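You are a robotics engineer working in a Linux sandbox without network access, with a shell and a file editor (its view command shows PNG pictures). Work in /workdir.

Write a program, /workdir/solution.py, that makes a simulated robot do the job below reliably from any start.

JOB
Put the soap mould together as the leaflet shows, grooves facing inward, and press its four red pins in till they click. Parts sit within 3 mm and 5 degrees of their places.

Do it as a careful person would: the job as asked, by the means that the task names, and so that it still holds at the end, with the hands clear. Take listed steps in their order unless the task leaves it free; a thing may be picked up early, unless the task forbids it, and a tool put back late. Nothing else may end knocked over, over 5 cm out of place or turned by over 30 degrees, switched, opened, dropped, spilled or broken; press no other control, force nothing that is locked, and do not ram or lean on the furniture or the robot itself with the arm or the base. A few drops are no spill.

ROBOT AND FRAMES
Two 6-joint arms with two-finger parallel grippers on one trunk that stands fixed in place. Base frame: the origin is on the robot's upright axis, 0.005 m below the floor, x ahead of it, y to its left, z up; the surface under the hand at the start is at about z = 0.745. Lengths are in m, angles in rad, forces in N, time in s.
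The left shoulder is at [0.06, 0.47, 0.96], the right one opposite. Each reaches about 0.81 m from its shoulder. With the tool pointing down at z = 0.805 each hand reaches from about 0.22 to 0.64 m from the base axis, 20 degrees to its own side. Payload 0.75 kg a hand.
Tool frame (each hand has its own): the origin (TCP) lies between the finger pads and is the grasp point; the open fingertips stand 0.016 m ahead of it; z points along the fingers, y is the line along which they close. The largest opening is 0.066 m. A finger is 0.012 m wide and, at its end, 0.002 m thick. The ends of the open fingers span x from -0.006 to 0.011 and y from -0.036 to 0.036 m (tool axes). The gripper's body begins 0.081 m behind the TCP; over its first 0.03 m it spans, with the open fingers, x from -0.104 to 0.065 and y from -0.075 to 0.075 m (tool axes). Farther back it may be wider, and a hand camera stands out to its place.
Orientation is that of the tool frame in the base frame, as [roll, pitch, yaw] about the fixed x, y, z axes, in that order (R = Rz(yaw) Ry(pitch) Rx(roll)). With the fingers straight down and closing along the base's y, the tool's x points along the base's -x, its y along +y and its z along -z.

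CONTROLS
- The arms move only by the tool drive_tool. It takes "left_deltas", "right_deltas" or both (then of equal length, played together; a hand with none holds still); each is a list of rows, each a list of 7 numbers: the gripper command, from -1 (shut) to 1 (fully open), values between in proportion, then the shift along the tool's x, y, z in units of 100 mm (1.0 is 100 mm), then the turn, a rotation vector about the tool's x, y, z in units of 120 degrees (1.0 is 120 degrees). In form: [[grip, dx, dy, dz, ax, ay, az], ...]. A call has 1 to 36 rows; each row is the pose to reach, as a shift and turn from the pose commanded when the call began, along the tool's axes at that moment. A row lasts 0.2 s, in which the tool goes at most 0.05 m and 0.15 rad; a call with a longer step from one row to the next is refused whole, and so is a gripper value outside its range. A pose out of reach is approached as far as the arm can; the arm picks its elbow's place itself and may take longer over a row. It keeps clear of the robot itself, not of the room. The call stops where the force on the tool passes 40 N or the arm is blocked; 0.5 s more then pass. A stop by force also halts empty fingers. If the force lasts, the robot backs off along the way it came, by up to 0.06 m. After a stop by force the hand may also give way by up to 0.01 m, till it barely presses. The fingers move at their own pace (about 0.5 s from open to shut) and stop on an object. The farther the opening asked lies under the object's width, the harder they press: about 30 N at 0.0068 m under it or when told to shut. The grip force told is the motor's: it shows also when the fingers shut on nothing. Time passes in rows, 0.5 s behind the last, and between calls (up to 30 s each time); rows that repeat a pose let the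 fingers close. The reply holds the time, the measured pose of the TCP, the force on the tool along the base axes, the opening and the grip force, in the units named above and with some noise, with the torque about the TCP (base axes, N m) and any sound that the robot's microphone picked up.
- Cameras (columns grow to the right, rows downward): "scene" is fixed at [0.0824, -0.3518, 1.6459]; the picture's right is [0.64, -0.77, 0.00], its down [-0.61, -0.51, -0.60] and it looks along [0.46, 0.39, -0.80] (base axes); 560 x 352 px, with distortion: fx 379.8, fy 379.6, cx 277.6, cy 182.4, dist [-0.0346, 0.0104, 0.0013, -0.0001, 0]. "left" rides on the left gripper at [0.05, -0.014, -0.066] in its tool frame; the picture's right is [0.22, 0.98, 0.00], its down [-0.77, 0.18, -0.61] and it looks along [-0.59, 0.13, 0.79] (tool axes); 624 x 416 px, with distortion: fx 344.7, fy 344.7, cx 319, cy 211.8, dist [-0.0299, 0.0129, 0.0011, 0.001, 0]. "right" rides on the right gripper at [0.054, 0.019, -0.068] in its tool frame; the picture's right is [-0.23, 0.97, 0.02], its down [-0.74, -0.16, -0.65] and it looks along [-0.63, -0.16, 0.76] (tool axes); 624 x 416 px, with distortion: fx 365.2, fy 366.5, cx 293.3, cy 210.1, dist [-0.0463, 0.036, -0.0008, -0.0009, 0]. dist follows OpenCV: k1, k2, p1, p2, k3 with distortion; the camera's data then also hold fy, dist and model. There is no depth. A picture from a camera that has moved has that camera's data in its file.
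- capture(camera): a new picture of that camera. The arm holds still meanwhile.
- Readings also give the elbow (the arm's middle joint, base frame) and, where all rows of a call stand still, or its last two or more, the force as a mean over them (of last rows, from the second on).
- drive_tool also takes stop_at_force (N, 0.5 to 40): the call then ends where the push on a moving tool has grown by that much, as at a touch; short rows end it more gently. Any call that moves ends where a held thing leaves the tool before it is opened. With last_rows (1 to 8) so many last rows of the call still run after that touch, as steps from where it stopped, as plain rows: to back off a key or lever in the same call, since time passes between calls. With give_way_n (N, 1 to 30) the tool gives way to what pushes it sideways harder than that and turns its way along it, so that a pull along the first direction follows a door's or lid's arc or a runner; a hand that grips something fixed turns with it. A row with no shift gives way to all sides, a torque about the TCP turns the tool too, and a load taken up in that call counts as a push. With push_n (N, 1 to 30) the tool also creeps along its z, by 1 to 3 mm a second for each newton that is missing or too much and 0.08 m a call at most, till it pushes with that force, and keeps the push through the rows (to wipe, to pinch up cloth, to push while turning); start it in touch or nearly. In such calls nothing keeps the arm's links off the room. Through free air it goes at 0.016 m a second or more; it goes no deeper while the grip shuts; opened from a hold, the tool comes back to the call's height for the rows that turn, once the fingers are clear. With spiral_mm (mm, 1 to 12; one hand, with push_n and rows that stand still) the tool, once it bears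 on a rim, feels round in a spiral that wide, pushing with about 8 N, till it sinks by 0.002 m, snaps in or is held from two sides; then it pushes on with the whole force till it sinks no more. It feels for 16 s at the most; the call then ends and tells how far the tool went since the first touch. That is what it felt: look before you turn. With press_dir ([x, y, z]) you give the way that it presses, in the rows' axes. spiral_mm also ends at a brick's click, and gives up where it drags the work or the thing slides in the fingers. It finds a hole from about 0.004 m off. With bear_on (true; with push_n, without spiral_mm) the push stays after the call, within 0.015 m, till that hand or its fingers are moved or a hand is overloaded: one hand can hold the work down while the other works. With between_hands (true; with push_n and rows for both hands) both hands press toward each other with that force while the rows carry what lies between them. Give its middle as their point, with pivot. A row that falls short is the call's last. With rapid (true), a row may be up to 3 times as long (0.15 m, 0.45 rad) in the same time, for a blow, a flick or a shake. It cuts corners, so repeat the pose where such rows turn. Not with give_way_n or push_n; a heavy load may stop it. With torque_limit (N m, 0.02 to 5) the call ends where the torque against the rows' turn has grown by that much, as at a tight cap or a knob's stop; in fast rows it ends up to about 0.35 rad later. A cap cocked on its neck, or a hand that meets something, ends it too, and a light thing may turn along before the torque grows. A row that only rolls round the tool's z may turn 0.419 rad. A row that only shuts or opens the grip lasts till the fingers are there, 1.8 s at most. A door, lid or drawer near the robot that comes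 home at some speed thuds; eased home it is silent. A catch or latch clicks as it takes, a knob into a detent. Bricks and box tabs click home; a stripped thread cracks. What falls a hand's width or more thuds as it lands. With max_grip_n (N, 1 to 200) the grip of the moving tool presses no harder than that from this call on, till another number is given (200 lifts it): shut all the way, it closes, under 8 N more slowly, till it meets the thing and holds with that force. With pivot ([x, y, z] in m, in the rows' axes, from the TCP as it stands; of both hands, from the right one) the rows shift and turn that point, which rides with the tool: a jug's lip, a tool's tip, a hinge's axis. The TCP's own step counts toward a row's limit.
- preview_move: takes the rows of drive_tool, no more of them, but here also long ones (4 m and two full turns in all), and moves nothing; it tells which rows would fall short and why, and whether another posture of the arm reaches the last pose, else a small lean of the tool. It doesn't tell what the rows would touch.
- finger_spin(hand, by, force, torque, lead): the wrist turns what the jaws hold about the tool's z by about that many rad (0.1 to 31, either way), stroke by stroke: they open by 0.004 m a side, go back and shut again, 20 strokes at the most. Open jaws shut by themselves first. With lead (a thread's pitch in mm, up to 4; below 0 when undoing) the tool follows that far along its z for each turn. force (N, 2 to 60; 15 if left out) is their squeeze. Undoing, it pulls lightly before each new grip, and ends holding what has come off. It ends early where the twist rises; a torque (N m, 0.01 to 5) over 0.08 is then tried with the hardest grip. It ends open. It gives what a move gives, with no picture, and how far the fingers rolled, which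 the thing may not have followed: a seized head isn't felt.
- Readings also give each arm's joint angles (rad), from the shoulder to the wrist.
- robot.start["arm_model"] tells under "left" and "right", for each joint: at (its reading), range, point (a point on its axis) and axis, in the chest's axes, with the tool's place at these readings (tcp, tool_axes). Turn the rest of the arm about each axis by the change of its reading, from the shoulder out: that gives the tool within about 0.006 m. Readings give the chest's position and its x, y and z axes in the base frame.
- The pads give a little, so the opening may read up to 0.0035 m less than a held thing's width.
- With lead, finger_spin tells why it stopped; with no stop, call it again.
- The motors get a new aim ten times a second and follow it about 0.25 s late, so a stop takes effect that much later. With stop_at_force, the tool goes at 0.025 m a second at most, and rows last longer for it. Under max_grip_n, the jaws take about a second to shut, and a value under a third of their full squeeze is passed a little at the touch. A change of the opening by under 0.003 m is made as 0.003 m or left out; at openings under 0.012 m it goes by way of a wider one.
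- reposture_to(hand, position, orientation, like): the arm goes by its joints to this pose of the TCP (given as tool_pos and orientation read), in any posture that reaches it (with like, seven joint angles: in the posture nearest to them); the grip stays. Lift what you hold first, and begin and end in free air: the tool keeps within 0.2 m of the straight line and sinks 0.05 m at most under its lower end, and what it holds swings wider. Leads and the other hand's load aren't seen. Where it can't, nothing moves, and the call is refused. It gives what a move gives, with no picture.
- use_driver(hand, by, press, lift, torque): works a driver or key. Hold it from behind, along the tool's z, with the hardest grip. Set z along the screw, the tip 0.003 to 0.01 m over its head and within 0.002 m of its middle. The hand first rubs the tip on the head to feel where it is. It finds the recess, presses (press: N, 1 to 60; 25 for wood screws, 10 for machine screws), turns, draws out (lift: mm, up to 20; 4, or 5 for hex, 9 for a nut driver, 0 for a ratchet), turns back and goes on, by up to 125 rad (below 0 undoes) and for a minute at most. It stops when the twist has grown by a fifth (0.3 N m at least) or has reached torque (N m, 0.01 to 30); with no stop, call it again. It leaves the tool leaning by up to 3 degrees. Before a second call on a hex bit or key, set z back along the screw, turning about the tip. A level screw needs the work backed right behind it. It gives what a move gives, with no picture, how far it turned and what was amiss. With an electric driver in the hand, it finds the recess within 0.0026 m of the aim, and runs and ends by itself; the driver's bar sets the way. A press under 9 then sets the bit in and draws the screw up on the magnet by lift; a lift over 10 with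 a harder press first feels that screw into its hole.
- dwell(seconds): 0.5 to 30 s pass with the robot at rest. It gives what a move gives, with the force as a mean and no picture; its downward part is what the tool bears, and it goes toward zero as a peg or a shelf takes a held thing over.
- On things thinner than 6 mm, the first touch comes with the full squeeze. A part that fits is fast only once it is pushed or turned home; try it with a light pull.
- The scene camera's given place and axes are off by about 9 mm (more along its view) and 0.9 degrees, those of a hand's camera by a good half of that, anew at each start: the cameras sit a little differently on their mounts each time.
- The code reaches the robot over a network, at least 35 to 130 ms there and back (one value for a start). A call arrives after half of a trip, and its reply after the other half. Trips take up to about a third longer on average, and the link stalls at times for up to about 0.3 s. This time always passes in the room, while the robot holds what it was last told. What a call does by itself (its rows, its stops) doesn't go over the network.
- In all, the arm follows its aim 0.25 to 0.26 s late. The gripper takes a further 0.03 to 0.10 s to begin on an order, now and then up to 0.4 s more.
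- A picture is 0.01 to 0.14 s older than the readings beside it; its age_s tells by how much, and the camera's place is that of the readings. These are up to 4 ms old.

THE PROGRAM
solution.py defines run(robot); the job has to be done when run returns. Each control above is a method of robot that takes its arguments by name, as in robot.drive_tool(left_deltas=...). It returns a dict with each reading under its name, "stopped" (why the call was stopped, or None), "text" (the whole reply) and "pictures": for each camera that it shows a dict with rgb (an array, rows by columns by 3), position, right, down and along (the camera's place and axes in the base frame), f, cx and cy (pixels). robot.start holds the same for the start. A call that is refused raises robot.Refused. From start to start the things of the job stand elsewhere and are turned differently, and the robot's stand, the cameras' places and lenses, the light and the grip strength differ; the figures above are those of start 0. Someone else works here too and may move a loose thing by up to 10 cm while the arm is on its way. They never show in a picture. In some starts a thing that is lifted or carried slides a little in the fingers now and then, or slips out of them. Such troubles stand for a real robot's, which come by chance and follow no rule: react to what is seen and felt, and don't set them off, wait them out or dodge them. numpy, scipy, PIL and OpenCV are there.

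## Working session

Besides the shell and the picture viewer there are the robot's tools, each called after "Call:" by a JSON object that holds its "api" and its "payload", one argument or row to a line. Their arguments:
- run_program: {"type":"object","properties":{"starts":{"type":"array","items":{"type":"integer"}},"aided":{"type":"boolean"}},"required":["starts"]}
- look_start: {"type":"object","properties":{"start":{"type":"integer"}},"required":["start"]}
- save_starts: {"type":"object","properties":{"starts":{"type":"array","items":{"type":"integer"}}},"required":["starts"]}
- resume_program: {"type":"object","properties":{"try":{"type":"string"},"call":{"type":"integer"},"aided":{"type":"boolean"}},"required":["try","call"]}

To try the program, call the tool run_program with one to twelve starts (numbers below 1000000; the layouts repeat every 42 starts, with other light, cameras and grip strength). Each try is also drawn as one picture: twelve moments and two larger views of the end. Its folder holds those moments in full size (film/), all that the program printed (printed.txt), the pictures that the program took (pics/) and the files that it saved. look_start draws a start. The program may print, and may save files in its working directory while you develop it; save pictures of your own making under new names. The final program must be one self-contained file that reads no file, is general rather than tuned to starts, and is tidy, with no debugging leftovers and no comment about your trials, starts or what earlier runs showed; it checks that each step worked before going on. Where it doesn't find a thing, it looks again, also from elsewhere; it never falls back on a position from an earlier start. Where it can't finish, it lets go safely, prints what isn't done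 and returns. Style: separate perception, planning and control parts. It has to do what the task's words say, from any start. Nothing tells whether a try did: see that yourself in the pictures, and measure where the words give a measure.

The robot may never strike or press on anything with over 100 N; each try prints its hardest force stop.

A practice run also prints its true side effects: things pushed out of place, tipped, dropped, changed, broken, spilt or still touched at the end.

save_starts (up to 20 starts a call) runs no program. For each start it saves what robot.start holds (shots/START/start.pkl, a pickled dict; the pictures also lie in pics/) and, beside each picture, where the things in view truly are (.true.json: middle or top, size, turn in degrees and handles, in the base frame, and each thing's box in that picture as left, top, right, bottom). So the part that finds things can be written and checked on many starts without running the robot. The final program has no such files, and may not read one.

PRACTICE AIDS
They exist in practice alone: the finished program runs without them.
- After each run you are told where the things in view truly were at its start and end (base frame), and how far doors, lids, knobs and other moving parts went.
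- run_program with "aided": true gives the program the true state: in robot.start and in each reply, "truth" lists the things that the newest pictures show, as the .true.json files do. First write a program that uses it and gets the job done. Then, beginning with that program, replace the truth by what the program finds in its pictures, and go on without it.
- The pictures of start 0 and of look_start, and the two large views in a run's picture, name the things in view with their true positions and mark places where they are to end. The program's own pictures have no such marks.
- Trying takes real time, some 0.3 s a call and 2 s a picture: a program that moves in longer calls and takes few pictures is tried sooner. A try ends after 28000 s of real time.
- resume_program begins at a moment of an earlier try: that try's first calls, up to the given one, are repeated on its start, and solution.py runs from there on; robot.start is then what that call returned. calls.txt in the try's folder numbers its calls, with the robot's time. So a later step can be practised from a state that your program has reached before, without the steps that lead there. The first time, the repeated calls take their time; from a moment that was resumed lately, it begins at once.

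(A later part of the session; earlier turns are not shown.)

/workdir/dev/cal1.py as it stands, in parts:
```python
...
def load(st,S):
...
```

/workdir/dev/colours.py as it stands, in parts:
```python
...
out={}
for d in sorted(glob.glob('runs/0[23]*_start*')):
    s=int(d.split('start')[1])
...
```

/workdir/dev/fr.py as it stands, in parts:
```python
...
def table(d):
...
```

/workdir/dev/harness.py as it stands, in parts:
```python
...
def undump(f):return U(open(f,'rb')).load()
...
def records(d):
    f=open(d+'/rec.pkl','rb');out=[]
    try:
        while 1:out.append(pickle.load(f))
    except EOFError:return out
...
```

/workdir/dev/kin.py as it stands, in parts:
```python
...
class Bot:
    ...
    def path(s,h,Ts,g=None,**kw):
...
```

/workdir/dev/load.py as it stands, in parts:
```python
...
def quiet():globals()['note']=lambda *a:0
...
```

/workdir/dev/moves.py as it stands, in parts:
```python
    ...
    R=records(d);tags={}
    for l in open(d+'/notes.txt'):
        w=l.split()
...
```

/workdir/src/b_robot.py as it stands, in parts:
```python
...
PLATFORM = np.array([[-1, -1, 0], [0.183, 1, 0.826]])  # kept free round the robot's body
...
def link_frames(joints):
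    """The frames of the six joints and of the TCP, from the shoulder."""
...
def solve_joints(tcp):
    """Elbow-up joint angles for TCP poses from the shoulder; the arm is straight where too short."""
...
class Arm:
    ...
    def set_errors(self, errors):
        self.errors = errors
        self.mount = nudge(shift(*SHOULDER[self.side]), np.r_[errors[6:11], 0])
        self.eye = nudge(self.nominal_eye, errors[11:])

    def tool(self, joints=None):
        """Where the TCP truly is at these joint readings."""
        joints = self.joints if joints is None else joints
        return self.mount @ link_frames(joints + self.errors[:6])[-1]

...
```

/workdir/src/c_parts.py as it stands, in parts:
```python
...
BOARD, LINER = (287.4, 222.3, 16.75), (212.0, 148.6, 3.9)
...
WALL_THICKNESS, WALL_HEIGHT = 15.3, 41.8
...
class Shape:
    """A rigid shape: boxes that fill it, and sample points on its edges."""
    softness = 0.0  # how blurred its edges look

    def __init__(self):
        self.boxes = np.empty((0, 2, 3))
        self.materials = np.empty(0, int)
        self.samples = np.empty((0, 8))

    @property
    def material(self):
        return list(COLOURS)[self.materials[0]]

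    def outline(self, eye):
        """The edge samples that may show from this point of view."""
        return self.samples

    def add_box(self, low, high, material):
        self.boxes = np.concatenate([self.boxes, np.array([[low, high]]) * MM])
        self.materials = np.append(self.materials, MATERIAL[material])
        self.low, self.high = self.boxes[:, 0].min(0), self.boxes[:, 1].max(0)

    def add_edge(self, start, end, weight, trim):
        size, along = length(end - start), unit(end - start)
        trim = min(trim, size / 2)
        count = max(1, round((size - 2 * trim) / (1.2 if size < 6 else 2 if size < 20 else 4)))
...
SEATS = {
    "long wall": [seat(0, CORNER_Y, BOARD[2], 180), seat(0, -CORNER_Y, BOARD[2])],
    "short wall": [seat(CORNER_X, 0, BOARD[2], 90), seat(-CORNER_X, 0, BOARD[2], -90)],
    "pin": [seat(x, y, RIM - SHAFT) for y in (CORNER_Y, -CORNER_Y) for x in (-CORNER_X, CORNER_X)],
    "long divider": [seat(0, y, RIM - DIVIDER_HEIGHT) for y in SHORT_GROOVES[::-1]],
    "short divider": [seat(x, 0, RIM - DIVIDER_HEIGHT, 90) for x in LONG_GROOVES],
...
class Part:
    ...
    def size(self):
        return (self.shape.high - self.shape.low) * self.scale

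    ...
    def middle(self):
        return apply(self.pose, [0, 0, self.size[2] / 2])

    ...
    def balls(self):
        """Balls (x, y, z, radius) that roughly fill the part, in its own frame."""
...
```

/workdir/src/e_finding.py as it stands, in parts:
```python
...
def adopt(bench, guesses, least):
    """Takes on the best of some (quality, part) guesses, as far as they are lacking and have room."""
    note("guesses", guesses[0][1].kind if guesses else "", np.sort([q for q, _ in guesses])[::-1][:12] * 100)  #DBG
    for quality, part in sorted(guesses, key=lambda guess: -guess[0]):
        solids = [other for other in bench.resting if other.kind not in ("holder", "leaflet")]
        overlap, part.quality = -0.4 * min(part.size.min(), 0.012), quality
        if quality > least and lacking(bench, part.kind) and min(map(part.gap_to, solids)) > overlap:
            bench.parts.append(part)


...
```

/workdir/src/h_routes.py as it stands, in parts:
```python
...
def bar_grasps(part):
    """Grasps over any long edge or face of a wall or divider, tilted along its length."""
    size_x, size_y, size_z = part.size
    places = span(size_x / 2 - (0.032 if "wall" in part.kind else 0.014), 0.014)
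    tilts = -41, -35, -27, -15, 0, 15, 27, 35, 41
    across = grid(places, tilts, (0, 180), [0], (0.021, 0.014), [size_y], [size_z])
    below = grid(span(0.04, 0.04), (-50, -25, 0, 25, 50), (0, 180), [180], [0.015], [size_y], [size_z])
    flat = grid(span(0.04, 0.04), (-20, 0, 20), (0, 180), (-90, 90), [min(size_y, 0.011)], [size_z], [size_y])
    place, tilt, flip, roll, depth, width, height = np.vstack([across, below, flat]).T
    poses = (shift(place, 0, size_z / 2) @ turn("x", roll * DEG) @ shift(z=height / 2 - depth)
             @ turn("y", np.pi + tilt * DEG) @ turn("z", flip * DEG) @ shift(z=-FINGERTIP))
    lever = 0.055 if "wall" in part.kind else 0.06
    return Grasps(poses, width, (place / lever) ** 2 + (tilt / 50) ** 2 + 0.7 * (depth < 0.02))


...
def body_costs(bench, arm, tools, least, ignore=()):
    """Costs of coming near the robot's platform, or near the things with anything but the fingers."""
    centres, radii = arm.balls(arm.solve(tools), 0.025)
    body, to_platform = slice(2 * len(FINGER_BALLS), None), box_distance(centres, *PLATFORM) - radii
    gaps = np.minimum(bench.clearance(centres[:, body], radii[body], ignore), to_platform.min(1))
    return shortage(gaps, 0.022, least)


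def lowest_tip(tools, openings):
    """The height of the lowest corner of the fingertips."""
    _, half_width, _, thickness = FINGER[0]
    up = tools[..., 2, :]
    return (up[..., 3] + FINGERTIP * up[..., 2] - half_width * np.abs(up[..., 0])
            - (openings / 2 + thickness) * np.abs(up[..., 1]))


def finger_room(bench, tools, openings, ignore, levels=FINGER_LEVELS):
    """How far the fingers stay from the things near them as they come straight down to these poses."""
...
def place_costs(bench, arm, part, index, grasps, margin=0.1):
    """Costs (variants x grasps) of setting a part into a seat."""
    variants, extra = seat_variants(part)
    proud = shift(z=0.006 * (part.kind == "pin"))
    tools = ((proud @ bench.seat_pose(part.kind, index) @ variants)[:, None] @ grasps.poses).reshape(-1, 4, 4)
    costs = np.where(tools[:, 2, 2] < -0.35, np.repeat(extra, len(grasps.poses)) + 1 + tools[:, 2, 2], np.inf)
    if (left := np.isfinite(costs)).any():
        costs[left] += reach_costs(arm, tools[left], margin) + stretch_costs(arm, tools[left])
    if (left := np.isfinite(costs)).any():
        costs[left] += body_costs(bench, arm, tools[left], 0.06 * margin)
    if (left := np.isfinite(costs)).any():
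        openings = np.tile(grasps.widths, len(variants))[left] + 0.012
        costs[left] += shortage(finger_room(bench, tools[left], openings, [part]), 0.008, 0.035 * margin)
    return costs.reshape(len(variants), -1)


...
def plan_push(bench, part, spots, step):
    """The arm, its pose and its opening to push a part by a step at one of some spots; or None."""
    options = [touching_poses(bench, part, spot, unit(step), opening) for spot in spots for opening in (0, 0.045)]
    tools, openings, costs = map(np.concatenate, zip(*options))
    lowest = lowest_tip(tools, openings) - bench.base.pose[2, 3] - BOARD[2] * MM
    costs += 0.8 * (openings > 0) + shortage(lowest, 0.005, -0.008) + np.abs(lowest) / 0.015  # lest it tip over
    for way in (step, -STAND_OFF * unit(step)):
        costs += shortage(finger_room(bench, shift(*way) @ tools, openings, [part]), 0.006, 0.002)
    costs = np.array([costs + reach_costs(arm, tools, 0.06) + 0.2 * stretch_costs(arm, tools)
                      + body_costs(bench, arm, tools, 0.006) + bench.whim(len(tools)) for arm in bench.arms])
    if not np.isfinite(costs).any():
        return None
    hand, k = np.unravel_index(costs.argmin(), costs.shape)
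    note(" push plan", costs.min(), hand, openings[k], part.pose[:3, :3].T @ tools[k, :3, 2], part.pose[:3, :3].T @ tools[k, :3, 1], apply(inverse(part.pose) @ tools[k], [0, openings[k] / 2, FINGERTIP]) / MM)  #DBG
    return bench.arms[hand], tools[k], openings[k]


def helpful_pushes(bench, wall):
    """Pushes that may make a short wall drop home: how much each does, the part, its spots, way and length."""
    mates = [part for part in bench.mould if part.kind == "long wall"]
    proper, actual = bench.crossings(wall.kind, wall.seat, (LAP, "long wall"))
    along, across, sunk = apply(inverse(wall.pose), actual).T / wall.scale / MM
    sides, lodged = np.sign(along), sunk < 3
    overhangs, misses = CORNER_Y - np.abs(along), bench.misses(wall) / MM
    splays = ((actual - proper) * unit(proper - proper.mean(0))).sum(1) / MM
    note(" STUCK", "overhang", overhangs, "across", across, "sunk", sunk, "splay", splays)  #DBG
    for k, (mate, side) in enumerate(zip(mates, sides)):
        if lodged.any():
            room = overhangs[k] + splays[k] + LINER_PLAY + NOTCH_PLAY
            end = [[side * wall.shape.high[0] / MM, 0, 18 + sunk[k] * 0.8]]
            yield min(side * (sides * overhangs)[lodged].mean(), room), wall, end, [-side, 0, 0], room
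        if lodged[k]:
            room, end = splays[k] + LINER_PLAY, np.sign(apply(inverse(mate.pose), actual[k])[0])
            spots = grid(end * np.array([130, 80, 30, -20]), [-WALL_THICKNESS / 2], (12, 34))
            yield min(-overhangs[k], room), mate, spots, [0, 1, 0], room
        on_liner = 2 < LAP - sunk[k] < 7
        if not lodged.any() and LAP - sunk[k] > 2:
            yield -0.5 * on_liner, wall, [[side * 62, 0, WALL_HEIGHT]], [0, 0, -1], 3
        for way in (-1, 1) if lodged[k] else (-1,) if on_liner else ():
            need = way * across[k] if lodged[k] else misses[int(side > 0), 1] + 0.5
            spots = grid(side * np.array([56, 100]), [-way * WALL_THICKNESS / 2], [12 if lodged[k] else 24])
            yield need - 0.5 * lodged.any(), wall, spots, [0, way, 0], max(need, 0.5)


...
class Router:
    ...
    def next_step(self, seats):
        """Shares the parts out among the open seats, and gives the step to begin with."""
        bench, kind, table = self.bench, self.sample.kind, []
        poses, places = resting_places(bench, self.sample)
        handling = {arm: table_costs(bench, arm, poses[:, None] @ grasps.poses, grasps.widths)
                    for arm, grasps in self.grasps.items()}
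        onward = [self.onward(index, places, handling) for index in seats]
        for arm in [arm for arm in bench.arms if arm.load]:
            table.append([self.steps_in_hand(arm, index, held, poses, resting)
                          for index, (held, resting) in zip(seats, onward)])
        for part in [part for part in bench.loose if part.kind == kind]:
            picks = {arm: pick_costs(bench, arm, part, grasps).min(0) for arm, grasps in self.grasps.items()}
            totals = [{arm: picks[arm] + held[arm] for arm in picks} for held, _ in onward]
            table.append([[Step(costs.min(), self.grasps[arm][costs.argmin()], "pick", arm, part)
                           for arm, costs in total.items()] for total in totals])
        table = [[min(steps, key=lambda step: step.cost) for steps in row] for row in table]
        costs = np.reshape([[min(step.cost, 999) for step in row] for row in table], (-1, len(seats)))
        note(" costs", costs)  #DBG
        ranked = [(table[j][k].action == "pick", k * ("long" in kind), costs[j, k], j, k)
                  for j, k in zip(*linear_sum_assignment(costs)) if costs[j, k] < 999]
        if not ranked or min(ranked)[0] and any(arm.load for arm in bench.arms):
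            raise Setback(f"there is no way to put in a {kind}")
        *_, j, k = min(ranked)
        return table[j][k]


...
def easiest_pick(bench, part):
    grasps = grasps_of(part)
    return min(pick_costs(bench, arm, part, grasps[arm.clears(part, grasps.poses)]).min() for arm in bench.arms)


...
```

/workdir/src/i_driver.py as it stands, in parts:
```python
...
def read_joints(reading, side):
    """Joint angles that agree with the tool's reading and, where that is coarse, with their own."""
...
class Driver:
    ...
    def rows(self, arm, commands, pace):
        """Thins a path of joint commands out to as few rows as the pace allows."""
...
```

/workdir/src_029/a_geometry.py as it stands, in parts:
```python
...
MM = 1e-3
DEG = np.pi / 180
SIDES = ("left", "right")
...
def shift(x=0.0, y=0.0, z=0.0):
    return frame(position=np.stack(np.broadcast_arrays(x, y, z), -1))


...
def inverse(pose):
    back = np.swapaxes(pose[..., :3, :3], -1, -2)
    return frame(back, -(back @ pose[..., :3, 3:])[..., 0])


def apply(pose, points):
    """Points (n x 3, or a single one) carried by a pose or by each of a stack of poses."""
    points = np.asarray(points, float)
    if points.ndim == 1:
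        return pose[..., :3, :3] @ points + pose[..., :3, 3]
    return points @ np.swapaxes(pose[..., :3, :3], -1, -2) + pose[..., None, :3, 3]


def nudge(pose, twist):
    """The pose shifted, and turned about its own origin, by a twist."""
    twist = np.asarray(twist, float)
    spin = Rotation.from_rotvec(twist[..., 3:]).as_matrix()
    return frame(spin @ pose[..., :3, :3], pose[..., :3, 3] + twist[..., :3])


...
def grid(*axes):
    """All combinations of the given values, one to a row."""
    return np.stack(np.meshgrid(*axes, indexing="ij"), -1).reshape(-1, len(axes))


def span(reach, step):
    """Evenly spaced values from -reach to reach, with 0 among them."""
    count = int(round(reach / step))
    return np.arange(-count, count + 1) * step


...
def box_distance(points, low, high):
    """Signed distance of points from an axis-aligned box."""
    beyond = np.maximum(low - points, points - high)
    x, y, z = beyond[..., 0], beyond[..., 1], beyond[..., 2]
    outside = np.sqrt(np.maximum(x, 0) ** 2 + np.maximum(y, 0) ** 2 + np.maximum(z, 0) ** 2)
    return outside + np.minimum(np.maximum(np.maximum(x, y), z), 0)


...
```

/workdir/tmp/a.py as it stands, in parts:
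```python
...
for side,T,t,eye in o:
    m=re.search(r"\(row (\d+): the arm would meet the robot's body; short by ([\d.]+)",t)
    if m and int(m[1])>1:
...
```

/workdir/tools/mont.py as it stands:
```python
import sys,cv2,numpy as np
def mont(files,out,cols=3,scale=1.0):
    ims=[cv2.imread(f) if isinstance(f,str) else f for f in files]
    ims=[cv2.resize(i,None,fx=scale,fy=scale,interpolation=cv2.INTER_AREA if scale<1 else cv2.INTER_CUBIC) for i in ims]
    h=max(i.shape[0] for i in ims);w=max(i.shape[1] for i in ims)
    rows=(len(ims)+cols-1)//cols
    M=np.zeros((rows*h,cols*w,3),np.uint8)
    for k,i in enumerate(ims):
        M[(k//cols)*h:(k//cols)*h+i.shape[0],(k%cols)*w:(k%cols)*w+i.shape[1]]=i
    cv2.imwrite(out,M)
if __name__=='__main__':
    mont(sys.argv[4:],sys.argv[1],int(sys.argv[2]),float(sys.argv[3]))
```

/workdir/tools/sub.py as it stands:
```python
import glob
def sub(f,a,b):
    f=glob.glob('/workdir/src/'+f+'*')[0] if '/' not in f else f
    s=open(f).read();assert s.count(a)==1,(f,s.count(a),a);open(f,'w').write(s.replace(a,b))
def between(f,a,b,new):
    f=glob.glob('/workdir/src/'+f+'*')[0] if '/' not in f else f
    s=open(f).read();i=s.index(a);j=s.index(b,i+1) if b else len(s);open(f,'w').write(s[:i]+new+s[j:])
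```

```bash
cd /workdir && export OPENBLAS_NUM_THREADS=1 && cat > tmp/e.py <<'E'
exec(open('tools/sub.py').read())
sub('e_','-0.4 * min(part.size.min(), 0.012), quality','-min(0.6 * part.size.min(), 0.003 if part.askew else 0.005), quality')
sub('c_','''    @property
    def open_seats(self):''','''    @property
    def strays(self):
        """The loose parts that lie on the base, in the way."""
        reach = np.array(BOARD[:2]) / 2 * MM * self.base.scale
        return [part for part in self.loose if part.kind in SEATS and
                (np.abs(apply(inverse(self.base.pose) @ part.pose, part.balls()[:, :3])[:, :2]) < reach).all(1).any()]

    @property
    def open_seats(self):''')
sub('h_','''        costs[left] += body_costs(bench, arm, tools[left], 0.06 * margin)
''','''        costs[left] += body_costs(bench, arm, tools[left], 0.06 * margin, gone)
''')
sub('h_','''finger_room(bench, tools[left], openings, [part]), 0.008, 0.035 * margin)''','''finger_room(bench, tools[left], openings, gone), 0.008, 0.035 * margin)''')
sub('h_','''    proud = shift(z=0.006 * (part.kind == "pin"))
''','''    gone = [part] + [stray for stray in bench.strays if stray.kind == part.kind]
    proud = shift(z=0.006 * (part.kind == "pin"))
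''')
sub('h_','''        ranked = [(table[j][k].action == "pick", k * ("long" in kind), costs[j, k], j, k)
''','''        ranked = [(table[j][k].action == "pick", table[j][k].part not in bench.strays, k * ("long" in kind), costs[j, k], j, k)
''')
E
python tmp/e.py; cat > dev/t_fallen.py <<'E'
exec(open('/workdir/dev/load.py').read())
quiet()
for f in sys.argv[1:]:
    views,B=undump(f);del views
    for a in B.arms:a.joints=a.rest
    print(f[19:-10],end=': ')
    for p in B.loose:
        if p.kind in SEATS and p.kind!='pin' and (p.askew or p.pose[2,2]<(0.99 if 'div' in p.kind else -0.1)):
            e=easiest_pick(B,p);keep_=list(B.parts)
            B.parts=[q for q in B.parts if q is p or q.kind!=p.kind and not(p.kind=='short divider' and q.kind=='long divider')]
            print('[%s t%.0f z%.0f pick %.1f alone %.1f]'%(p.kind[0]+p.kind.split()[1][0],np.arccos(p.pose[2,2])/DEG,(p.middle[2]-B.table)/MM,e,easiest_pick(B,p)),end=' ');B.parts=keep_
    print(flush=True)
E
python dev/t_fallen.py $(ls tmp/found_* | sed -n '1~2p') > tmp/o1 & python dev/t_fallen.py $(ls tmp/found_* | sed -n '2~2p'); wait; cat tmp/o1
```

```text
42_k_0189: [lw t120 z16 pick 9.6 alone 9.6] [sd t60 z27 pick 4.4 alone 3.5] [sd t90 z2 pick 1.4 alone 0.9] 
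43_k_0164: [sd t10 z27 pick 0.0 alone 0.0] 
46_k_0163: [sd t63 z27 pick 0.3 alone 0.3] 
50_k_0179: [lw t78 z-10 pick inf alone inf] [sd t90 z21 pick 4.0 alone 2.5] 
51_k_0165: [sd t9 z28 pick 0.0 alone 0.0] [sd t96 z21 pick inf alone 4.5] 
53_k_0164: [sd t90 z2 pick 1.0 alone 1.0] 
101_k_1082: [sd t91 z20 pick 0.0 alone 0.0] 
7_k_0196: [lw t105 z23 pick 10.6 alone 10.6] 
42_k_0265: [lw t120 z17 pick 9.2 alone 9.2] [sw t1 z38 pick 0.0 alone 0.0] 
43_k_0235: [lw t90 z25 pick 0.1 alone 0.1] [ld t61 z27 pick inf alone inf] [sd t11 z27 pick 0.7 alone 0.0] 
46_k_0235: [sw t0 z37 pick 0.0 alone 0.0] [ld t0 z38 pick 0.0 alone 0.0] [sd t64 z27 pick 0.3 alone 0.3] 
50_k_0259: [sw t4 z45 pick 0.0 alone 0.0] [lw t91 z24 pick 2.3 alone 2.3] [sd t90 z21 pick 3.8 alone 2.7] 
51_k_0238: [sw t0 z37 pick 0.0 alone 0.0] [ld t84 z48 pick 0.5 alone 0.5] [sd t9 z28 pick 0.0 alone 0.0] [sd t90 z19 pick inf alone inf] 
53_k_0241: [sw t97 z27 pick 0.3 alone 0.3] [ld t90 z1 pick inf alone inf] [sd t90 z2 pick 1.0 alone 1.0] 
```

```bash
cd /workdir && export OPENBLAS_NUM_THREADS=1 && cat > tmp/e.py <<'E'
exec(open('tools/sub.py').read())
sub('h_','''    flat = grid(span(0.04, 0.04), (-20, 0, 20), (0, 180), (-90, 90), [min(size_y, 0.011)], [size_z], [size_y])
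''','''    flat = grid(span(1, 0.5) * places[0], (-20, 0, 20), (0, 180), (-90, 90), [min(size_y, 0.011)],
                [size_z], [size_y])
''')
sub('h_','''spots = grid(end * np.array([130, 80, 30, -20]), [-WALL_THICKNESS / 2], (12, 34))''','''spots = grid(end * np.array([85, 55, 20, -20, 127]), [-WALL_THICKNESS / 2], (12, 34))''')
sub('h_','''    """The arm, its pose and its opening to push a part by a step at one of some spots; or None."""''','''    """The arm, its pose and its opening to push a part by a step at the first spot that suits; or None."""''')
sub('h_','''    lowest = lowest_tip(tools, openings) - bench.base.pose''','''    costs += np.repeat(np.arange(len(options)) // 2, [len(option[0]) for option in options]) ** 2 / 20
    lowest = lowest_tip(tools, openings) - bench.base.pose''')
E
python tmp/e.py; grep -h "would meet" runs/0*/notes.txt | sed -E 's/.*\["(left|right).*would meet ([^;]*);.*/\1 \2/' | sort | uniq -c; cat > tmp/s.py <<'E'
exec(open('/workdir/dev/load.py').read())
for d in sorted(glob.glob('runs/0[23]*_start*')):
    if not os.path.exists(d+'/notes.txt') or 'would meet' not in open(d+'/notes.txt').read():continue
    prev=None
    for c,n,kw,r in records(d):
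        if 'would meet' in r.get('text',''):
            side='left' if 'left_deltas' in kw else 'right';q0=read_joints(prev,side);rows=np.array(kw[side+'_deltas'])
            import re;k=int(re.search(r'\(row (\d+)',r['text'])[1])
            P=link_frames(q0)[-1]@nudge(np.eye(4),rows[:,1:]*np.repeat([.1,120*DEG],3));Q=solve_joints(P)
            a=undump(sorted(glob.glob(d+'/ck_*'))[0]).bench.arms[SIDES.index(side)];a.set_errors(a.errors*0)
            C,R=a.balls(Q[k-1],.066);g=box_distance(C,*PLATFORM)-R
            print(d[5:],c,side,k,len(rows),'q',Q[k-1],'got',read_joints(r,side),'tcp',a.tool(Q[k-1])[:3,3],'ball',g.argmin(),C[g.argmin()],round(g.min()*1e3))
        if 'left_tool_pos' in r:prev=r
E
python tmp/s.py; sed -n '/def plan_transit/,/^def plan_look/p' src/g_*.py | head -60
```

```text
     27 right the robot's body
026_start5 594 right 3 4 q [ 1.26  0.45  2.05 -1.23  0.53 -2.18] got [ 1.26  0.42  2.05 -1.2   0.53 -2.23] tcp [ 0.28 -0.08  0.81] ball 13 [ 0.18 -0.09  0.84] -8
026_start5 595 right 1 5 q [ 1.26  0.43  2.05 -1.22  0.52 -2.21] got [ 1.26  0.42  2.05 -1.2   0.53 -2.23] tcp [ 0.29 -0.08  0.81] ball 13 [ 0.18 -0.09  0.84] -1
026_start5 596 right 1 4 q [ 1.26  0.44  2.05 -1.22  0.52 -2.21] got [ 1.26  0.42  2.05 -1.2   0.53 -2.23] tcp [ 0.29 -0.08  0.81] ball 13 [ 0.19 -0.09  0.84] -2
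026_start5 597 right 1 5 q [ 1.26  0.43  2.05 -1.22  0.52 -2.2 ] got [ 1.26  0.42  2.05 -1.2   0.53 -2.23] tcp [ 0.28 -0.08  0.81] ball 13 [ 0.18 -0.1   0.84] -3
026_start5 598 right 2 6 q [ 1.26  0.45  2.05 -1.25  0.52 -2.17] got [ 1.26  0.42  2.05 -1.2   0.53 -2.23] tcp [ 0.28 -0.08  0.81] ball 13 [ 0.18 -0.09  0.84] -8
026_start5 599 right 1 11 q [ 1.26  0.43  2.05 -1.22  0.52 -2.2 ] got [ 1.26  0.42  2.05 -1.2   0.53 -2.23] tcp [ 0.29 -0.08  0.81] ball 13 [ 0.18 -0.09  0.84] -3
026_start5 600 right 1 11 q [ 1.26  0.43  2.05 -1.22  0.52 -2.2 ] got [ 1.26  0.42  2.05 -1.2   0.53 -2.23] tcp [ 0.29 -0.08  0.81] ball 13 [ 0.19 -0.09  0.84] -2
026_start5 601 right 1 11 q [ 1.26  0.43  2.05 -1.22  0.52 -2.2 ] got [ 1.26  0.42  2.05 -1.2   0.53 -2.23] tcp [ 0.29 -0.08  0.81] ball 13 [ 0.18 -0.09  0.84] -2
026_start5 724 right 3 4 q [ 1.26  0.47  2.04 -1.21  0.53 -2.2 ] got [ 1.26  0.43  2.04 -1.18  0.54 -2.24] tcp [ 0.28 -0.08  0.8 ] ball 13 [ 0.18 -0.1   0.83] -15
026_start5 725 right 1 4 q [ 1.26  0.44  2.04 -1.19  0.54 -2.22] got [ 1.26  0.43  2.04 -1.18  0.54 -2.24] tcp [ 0.29 -0.08  0.81] ball 13 [ 0.19 -0.09  0.84] -4
026_start5 726 right 1 4 q [ 1.26  0.44  2.04 -1.19  0.54 -2.22] got [ 1.26  0.43  2.04 -1.18  0.54 -2.24] tcp [ 0.29 -0.08  0.81] ball 13 [ 0.19 -0.09  0.84] -4
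026_start5 727 right 1 4 q [ 1.26  0.44  2.04 -1.19  0.54 -2.22] got [ 1.26  0.43  2.04 -1.18  0.54 -2.24] tcp [ 0.29 -0.08  0.81] ball 13 [ 0.19 -0.09  0.84] -4
026_start5 728 right 2 6 q [ 1.26  0.45  2.04 -1.21  0.54 -2.2 ] got [ 1.26  0.43  2.04 -1.18  0.54 -2.24] tcp [ 0.29 -0.08  0.81] ball 13 [ 0.19 -0.09  0.84] -9
026_start5 729 right 1 10 q [ 1.26  0.44  2.04 -1.2   0.54 -2.22] got [ 1.26  0.43  2.04 -1.18  0.54 -2.24] tcp [ 0.29 -0.08  0.81] ball 13 [ 0.19 -0.09  0.84] -4
026_start5 730 right 1 10 q [ 1.26  0.44  2.04 -1.2   0.54 -2.22] got [ 1.26  0.43  2.04 -1.18  0.54 -2.24] tcp [ 0.29 -0.08  0.81] ball 13 [ 0.19 -0.09  0.84] -4
026_start5 731 right 1 10 q [ 1.26  0.44  2.04 -1.2   0.54 -2.22] got [ 1.26  0.43  2.04 -1.18  0.54 -2.24] tcp [ 0.29 -0.08  0.81] ball 13 [ 0.19 -0.09  0.84] -4
026_start5 795 right 3 4 q [ 1.26  0.47  2.04 -1.22  0.53 -2.19] got [ 1.25  0.42  2.05 -1.19  0.53 -2.24] tcp [ 0.28 -0.08  0.8 ] ball 13 [ 0.18 -0.1   0.83] -16
026_start5 796 right 1 4 q [ 1.25  0.44  2.04 -1.2   0.52 -2.22] got [ 1.25  0.43  2.05 -1.2   0.52 -2.23] tcp [ 0.29 -0.08  0.81] ball 13 [ 0.19 -0.09  0.84] -2
026_start5 797 right 1 5 q [ 1.25  0.44  2.05 -1.22  0.52 -2.21] got [ 1.25  0.43  2.05 -1.2   0.52 -2.23] tcp [ 0.29 -0.08  0.81] ball 13 [ 0.19 -0.1   0.84] -4
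026_start5 799 right 2 5 q [ 1.25  0.47  2.03 -1.14  0.53 -2.29] got [ 1.25  0.44  2.02 -1.09  0.55 -2.35] tcp [ 0.28 -0.08  0.8 ] ball 13 [ 0.18 -0.1   0.83] -13
026_start5 800 right 1 9 q [ 1.25  0.45  2.02 -1.11  0.54 -2.33] got [ 1.25  0.44  2.02 -1.1   0.55 -2.35] tcp [ 0.29 -0.08  0.81] ball 13 [ 0.19 -0.09  0.84] -3
026_start5 801 right 1 9 q [ 1.25  0.45  2.02 -1.12  0.54 -2.32] got [ 1.25  0.44  2.02 -1.1   0.55 -2.35] tcp [ 0.29 -0.08  0.81] ball 13 [ 0.19 -0.09  0.84] -5
026_start5 802 right 1 9 q [ 1.25  0.45  2.02 -1.12  0.54 -2.32] got [ 1.25  0.44  2.02 -1.1   0.55 -2.35] tcp [ 0.29 -0.08  0.81] ball 13 [ 0.19 -0.09  0.84] -5
029_start57 115 right 11 36 q [ 0.64 -0.1   2.51  0.04  1.79  0.28] got [ 0.57 -0.17  2.46  0.02  1.75  0.25] tcp [ 0.1  -0.43  0.94] ball 30 [ 0.23 -0.36  0.91] 80
033_start88 95 right 19 36 q [ 0.97  0.07  2.43 -0.29  1.75 -0.09] got [ 1.02  0.09  2.4  -0.35  1.7  -0.18] tcp [ 0.16 -0.43  0.93] ball 30 [ 0.2  -0.29  0.88] 43
033_start89 90 right 11 36 q [ 0.64 -0.1   2.51  0.03  1.8   0.28] got [ 0.58 -0.17  2.46  0.02  1.76  0.25] tcp [ 0.1  -0.43  0.94] ball 30 [ 0.23 -0.36  0.91] 78
033_start99 400 right 6 6 q [ 1.24  0.84  1.36 -0.57  1.46 -2.05] got [ 1.26  0.83  1.38 -0.57  1.46 -2.03] tcp [ 0.3  -0.1   0.79] ball 29 [ 0.16 -0.07  0.85] 7
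def plan_transit(bench, arm, goal):
    """Postures by way of which the arm gets to the goal without touching anything, or None."""
    start, lift = arm.joints, np.array([0, -1, 0, 0, 0, 0])
    ends, vias = rooms(bench, arm, np.array([start, goal])), [[]]
    for amount in (0.08, 0.16, 0.3, 0.5):
        first, last = start + amount * lift, goal + amount * lift
        vias += [[first], [last], [(first + last) / 2], [first, last]]
        for waist in (start[0], goal[0], 0):
            vias.append([first, np.r_[waist, REST[1:3], (start + goal)[3:] / 2], last])
    scatter = np.random.default_rng(0).normal(size=(40, 6)) * [0.3, 0.3, 0.3, 0.6, 0.4, 0.6]
    vias += [[start + 0.1 * lift, (start + goal) / 2 + 0.3 * lift + s, goal + 0.1 * lift] for s in scatter]
    tools = arm.tool(np.array([start, goal]))
    exits = arm.solve(np.array([tools @ shift(z=-0.07), shift(-0.05, 0, 0.05) @ tools, shift(z=0.07) @ tools]))
    vias += [[first, last] for first in (start, *exits[:, 0]) for last in (*exits[:, 1], goal)]
    vias += [[first, REST + 1.5 * s, last] for first, last in exits[:2] for s in scatter]
    ways = [np.array([start, *(np.clip(q, JOINT_LOW, JOINT_HIGH) for q in via), goal]) for via in vias]
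    for way in sorted(ways, key=lambda way: travel(way[:-1], way[1:]).sum()):
        path = joint_path(way, 0.06)
        needed = (ends[:, None] + 0.06 * travel(way[[0, -1], None], path)[..., None]).min(0)
        if (rooms(bench, arm, path) > np.minimum(needed, ELBOW_ROOM) - 0.003).all():
            return way
    return None


def plan_retreat(bench, arm):
    """The pose to which an open hand draws back from the other hand's load."""
    angle, distance = grid(np.arange(-45, 46, 15) * DEG, (0.05, 0.07, 0.09, 0.11)).T
    goals, halfway = (arm.tool() @ shift(far * np.sin(angle), 0, -far * np.cos(angle))
                      for far in (distance, distance / 3))
    other, postures = bench.other(arm), arm.solve(goals)
    free = np.minimum(rooms(bench, arm, postures).min(1), ELBOW_ROOM)
    free += np.minimum(gap_between(arm.balls(arm.solve(halfway)), other.balls()), 0.01)
    merit = free + np.minimum(joint_margin(postures), 0.05) - 0.01 * np.abs(angle) - 0.05 * distance
    return goals[merit.argmax()]


def viewpoints(arm, target, distances, slants):
    """Postures from which the camera has the target in the part of its picture that is free."""
    bearings = [(distance, slant, azimuth) for distance in distances for slant in np.multiply(slants, DEG)
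                for azimuth in np.linspace(0, 2 * np.pi, int(24 * np.sin(slant)) + 1, endpoint=False)]
    distance, slant, azimuth = np.array(bearings).T[..., None]
    cameras = (shift(*target) @ turn("z", azimuth) @ turn("y", slant + np.pi) @ shift(z=-distance)
               @ turn("z", np.arange(0, 360, 20) * DEG) @ turn("x", -0.25))
    joints = arm.solve(cameras.reshape(-1, 4, 4) @ inverse(arm.eye))
    return joints[joint_margin(joints) > 0.1]


def first_free(bench, arm, postures, others=()):
    """The first of these postures that has room, also when the other arm takes some other postures."""
    other, blocked = bench.other(arm), []
    for batch in np.array_split(postures, len(postures) // 40 + 1):
        x, y, _ = arm.tool(batch)[:, :3, 3].T
        free = (rooms(bench, arm, batch).min(1) > 1.2 * ELBOW_ROOM) & (x < 0.72) & (np.abs(y) < 0.6)
        for joints in others:
            free &= gap_between(arm.balls(batch), other.balls(joints, loaded=True)) > ELBOW_ROOM
        for posture in batch[free]:
            if all(travel(posture, each) > 0.8 for each in blocked):
                if not other.load or plan_transit(bench, arm, posture) is not None:
                    return posture
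                blocked.append(posture)
```

```bash
cd /workdir && ls && ls src && wc -l src/*.py && df -h . && ls runs | tail -30
```

```text
dev
pics
runs
shots
solution.py
src
src_029
start0
tmp
tools
a_geometry.py
b_robot.py
c_parts.py
d_vision.py
e_finding.py
f_tracking.py
g_planning.py
h_routes.py
i_driver.py
j_skills.py
k_job.py
   113 src/a_geometry.py
   129 src/b_robot.py
   367 src/c_parts.py
   309 src/d_vision.py
   419 src/e_finding.py
   183 src/f_tracking.py
   176 src/g_planning.py
   522 src/h_routes.py
   230 src/i_driver.py
   433 src/j_skills.py
   192 src/k_job.py
  3073 total
Filesystem      Size  Used Avail Use% Mounted on
/dev/vda        252G   39G   44G  47% /
029_start7
029_start8
030_start10
030_start18
030_start2
030_start3
030_start5
030_start7
031_start44
031_start45
031_start52
031_start60
032_start42
032_start43
032_start46
032_start50
032_start51
032_start53
033_start101
033_start84
033_start85
033_start87
033_start88
033_start89
033_start91
033_start93
033_start95
033_start97
033_start98
033_start99
```

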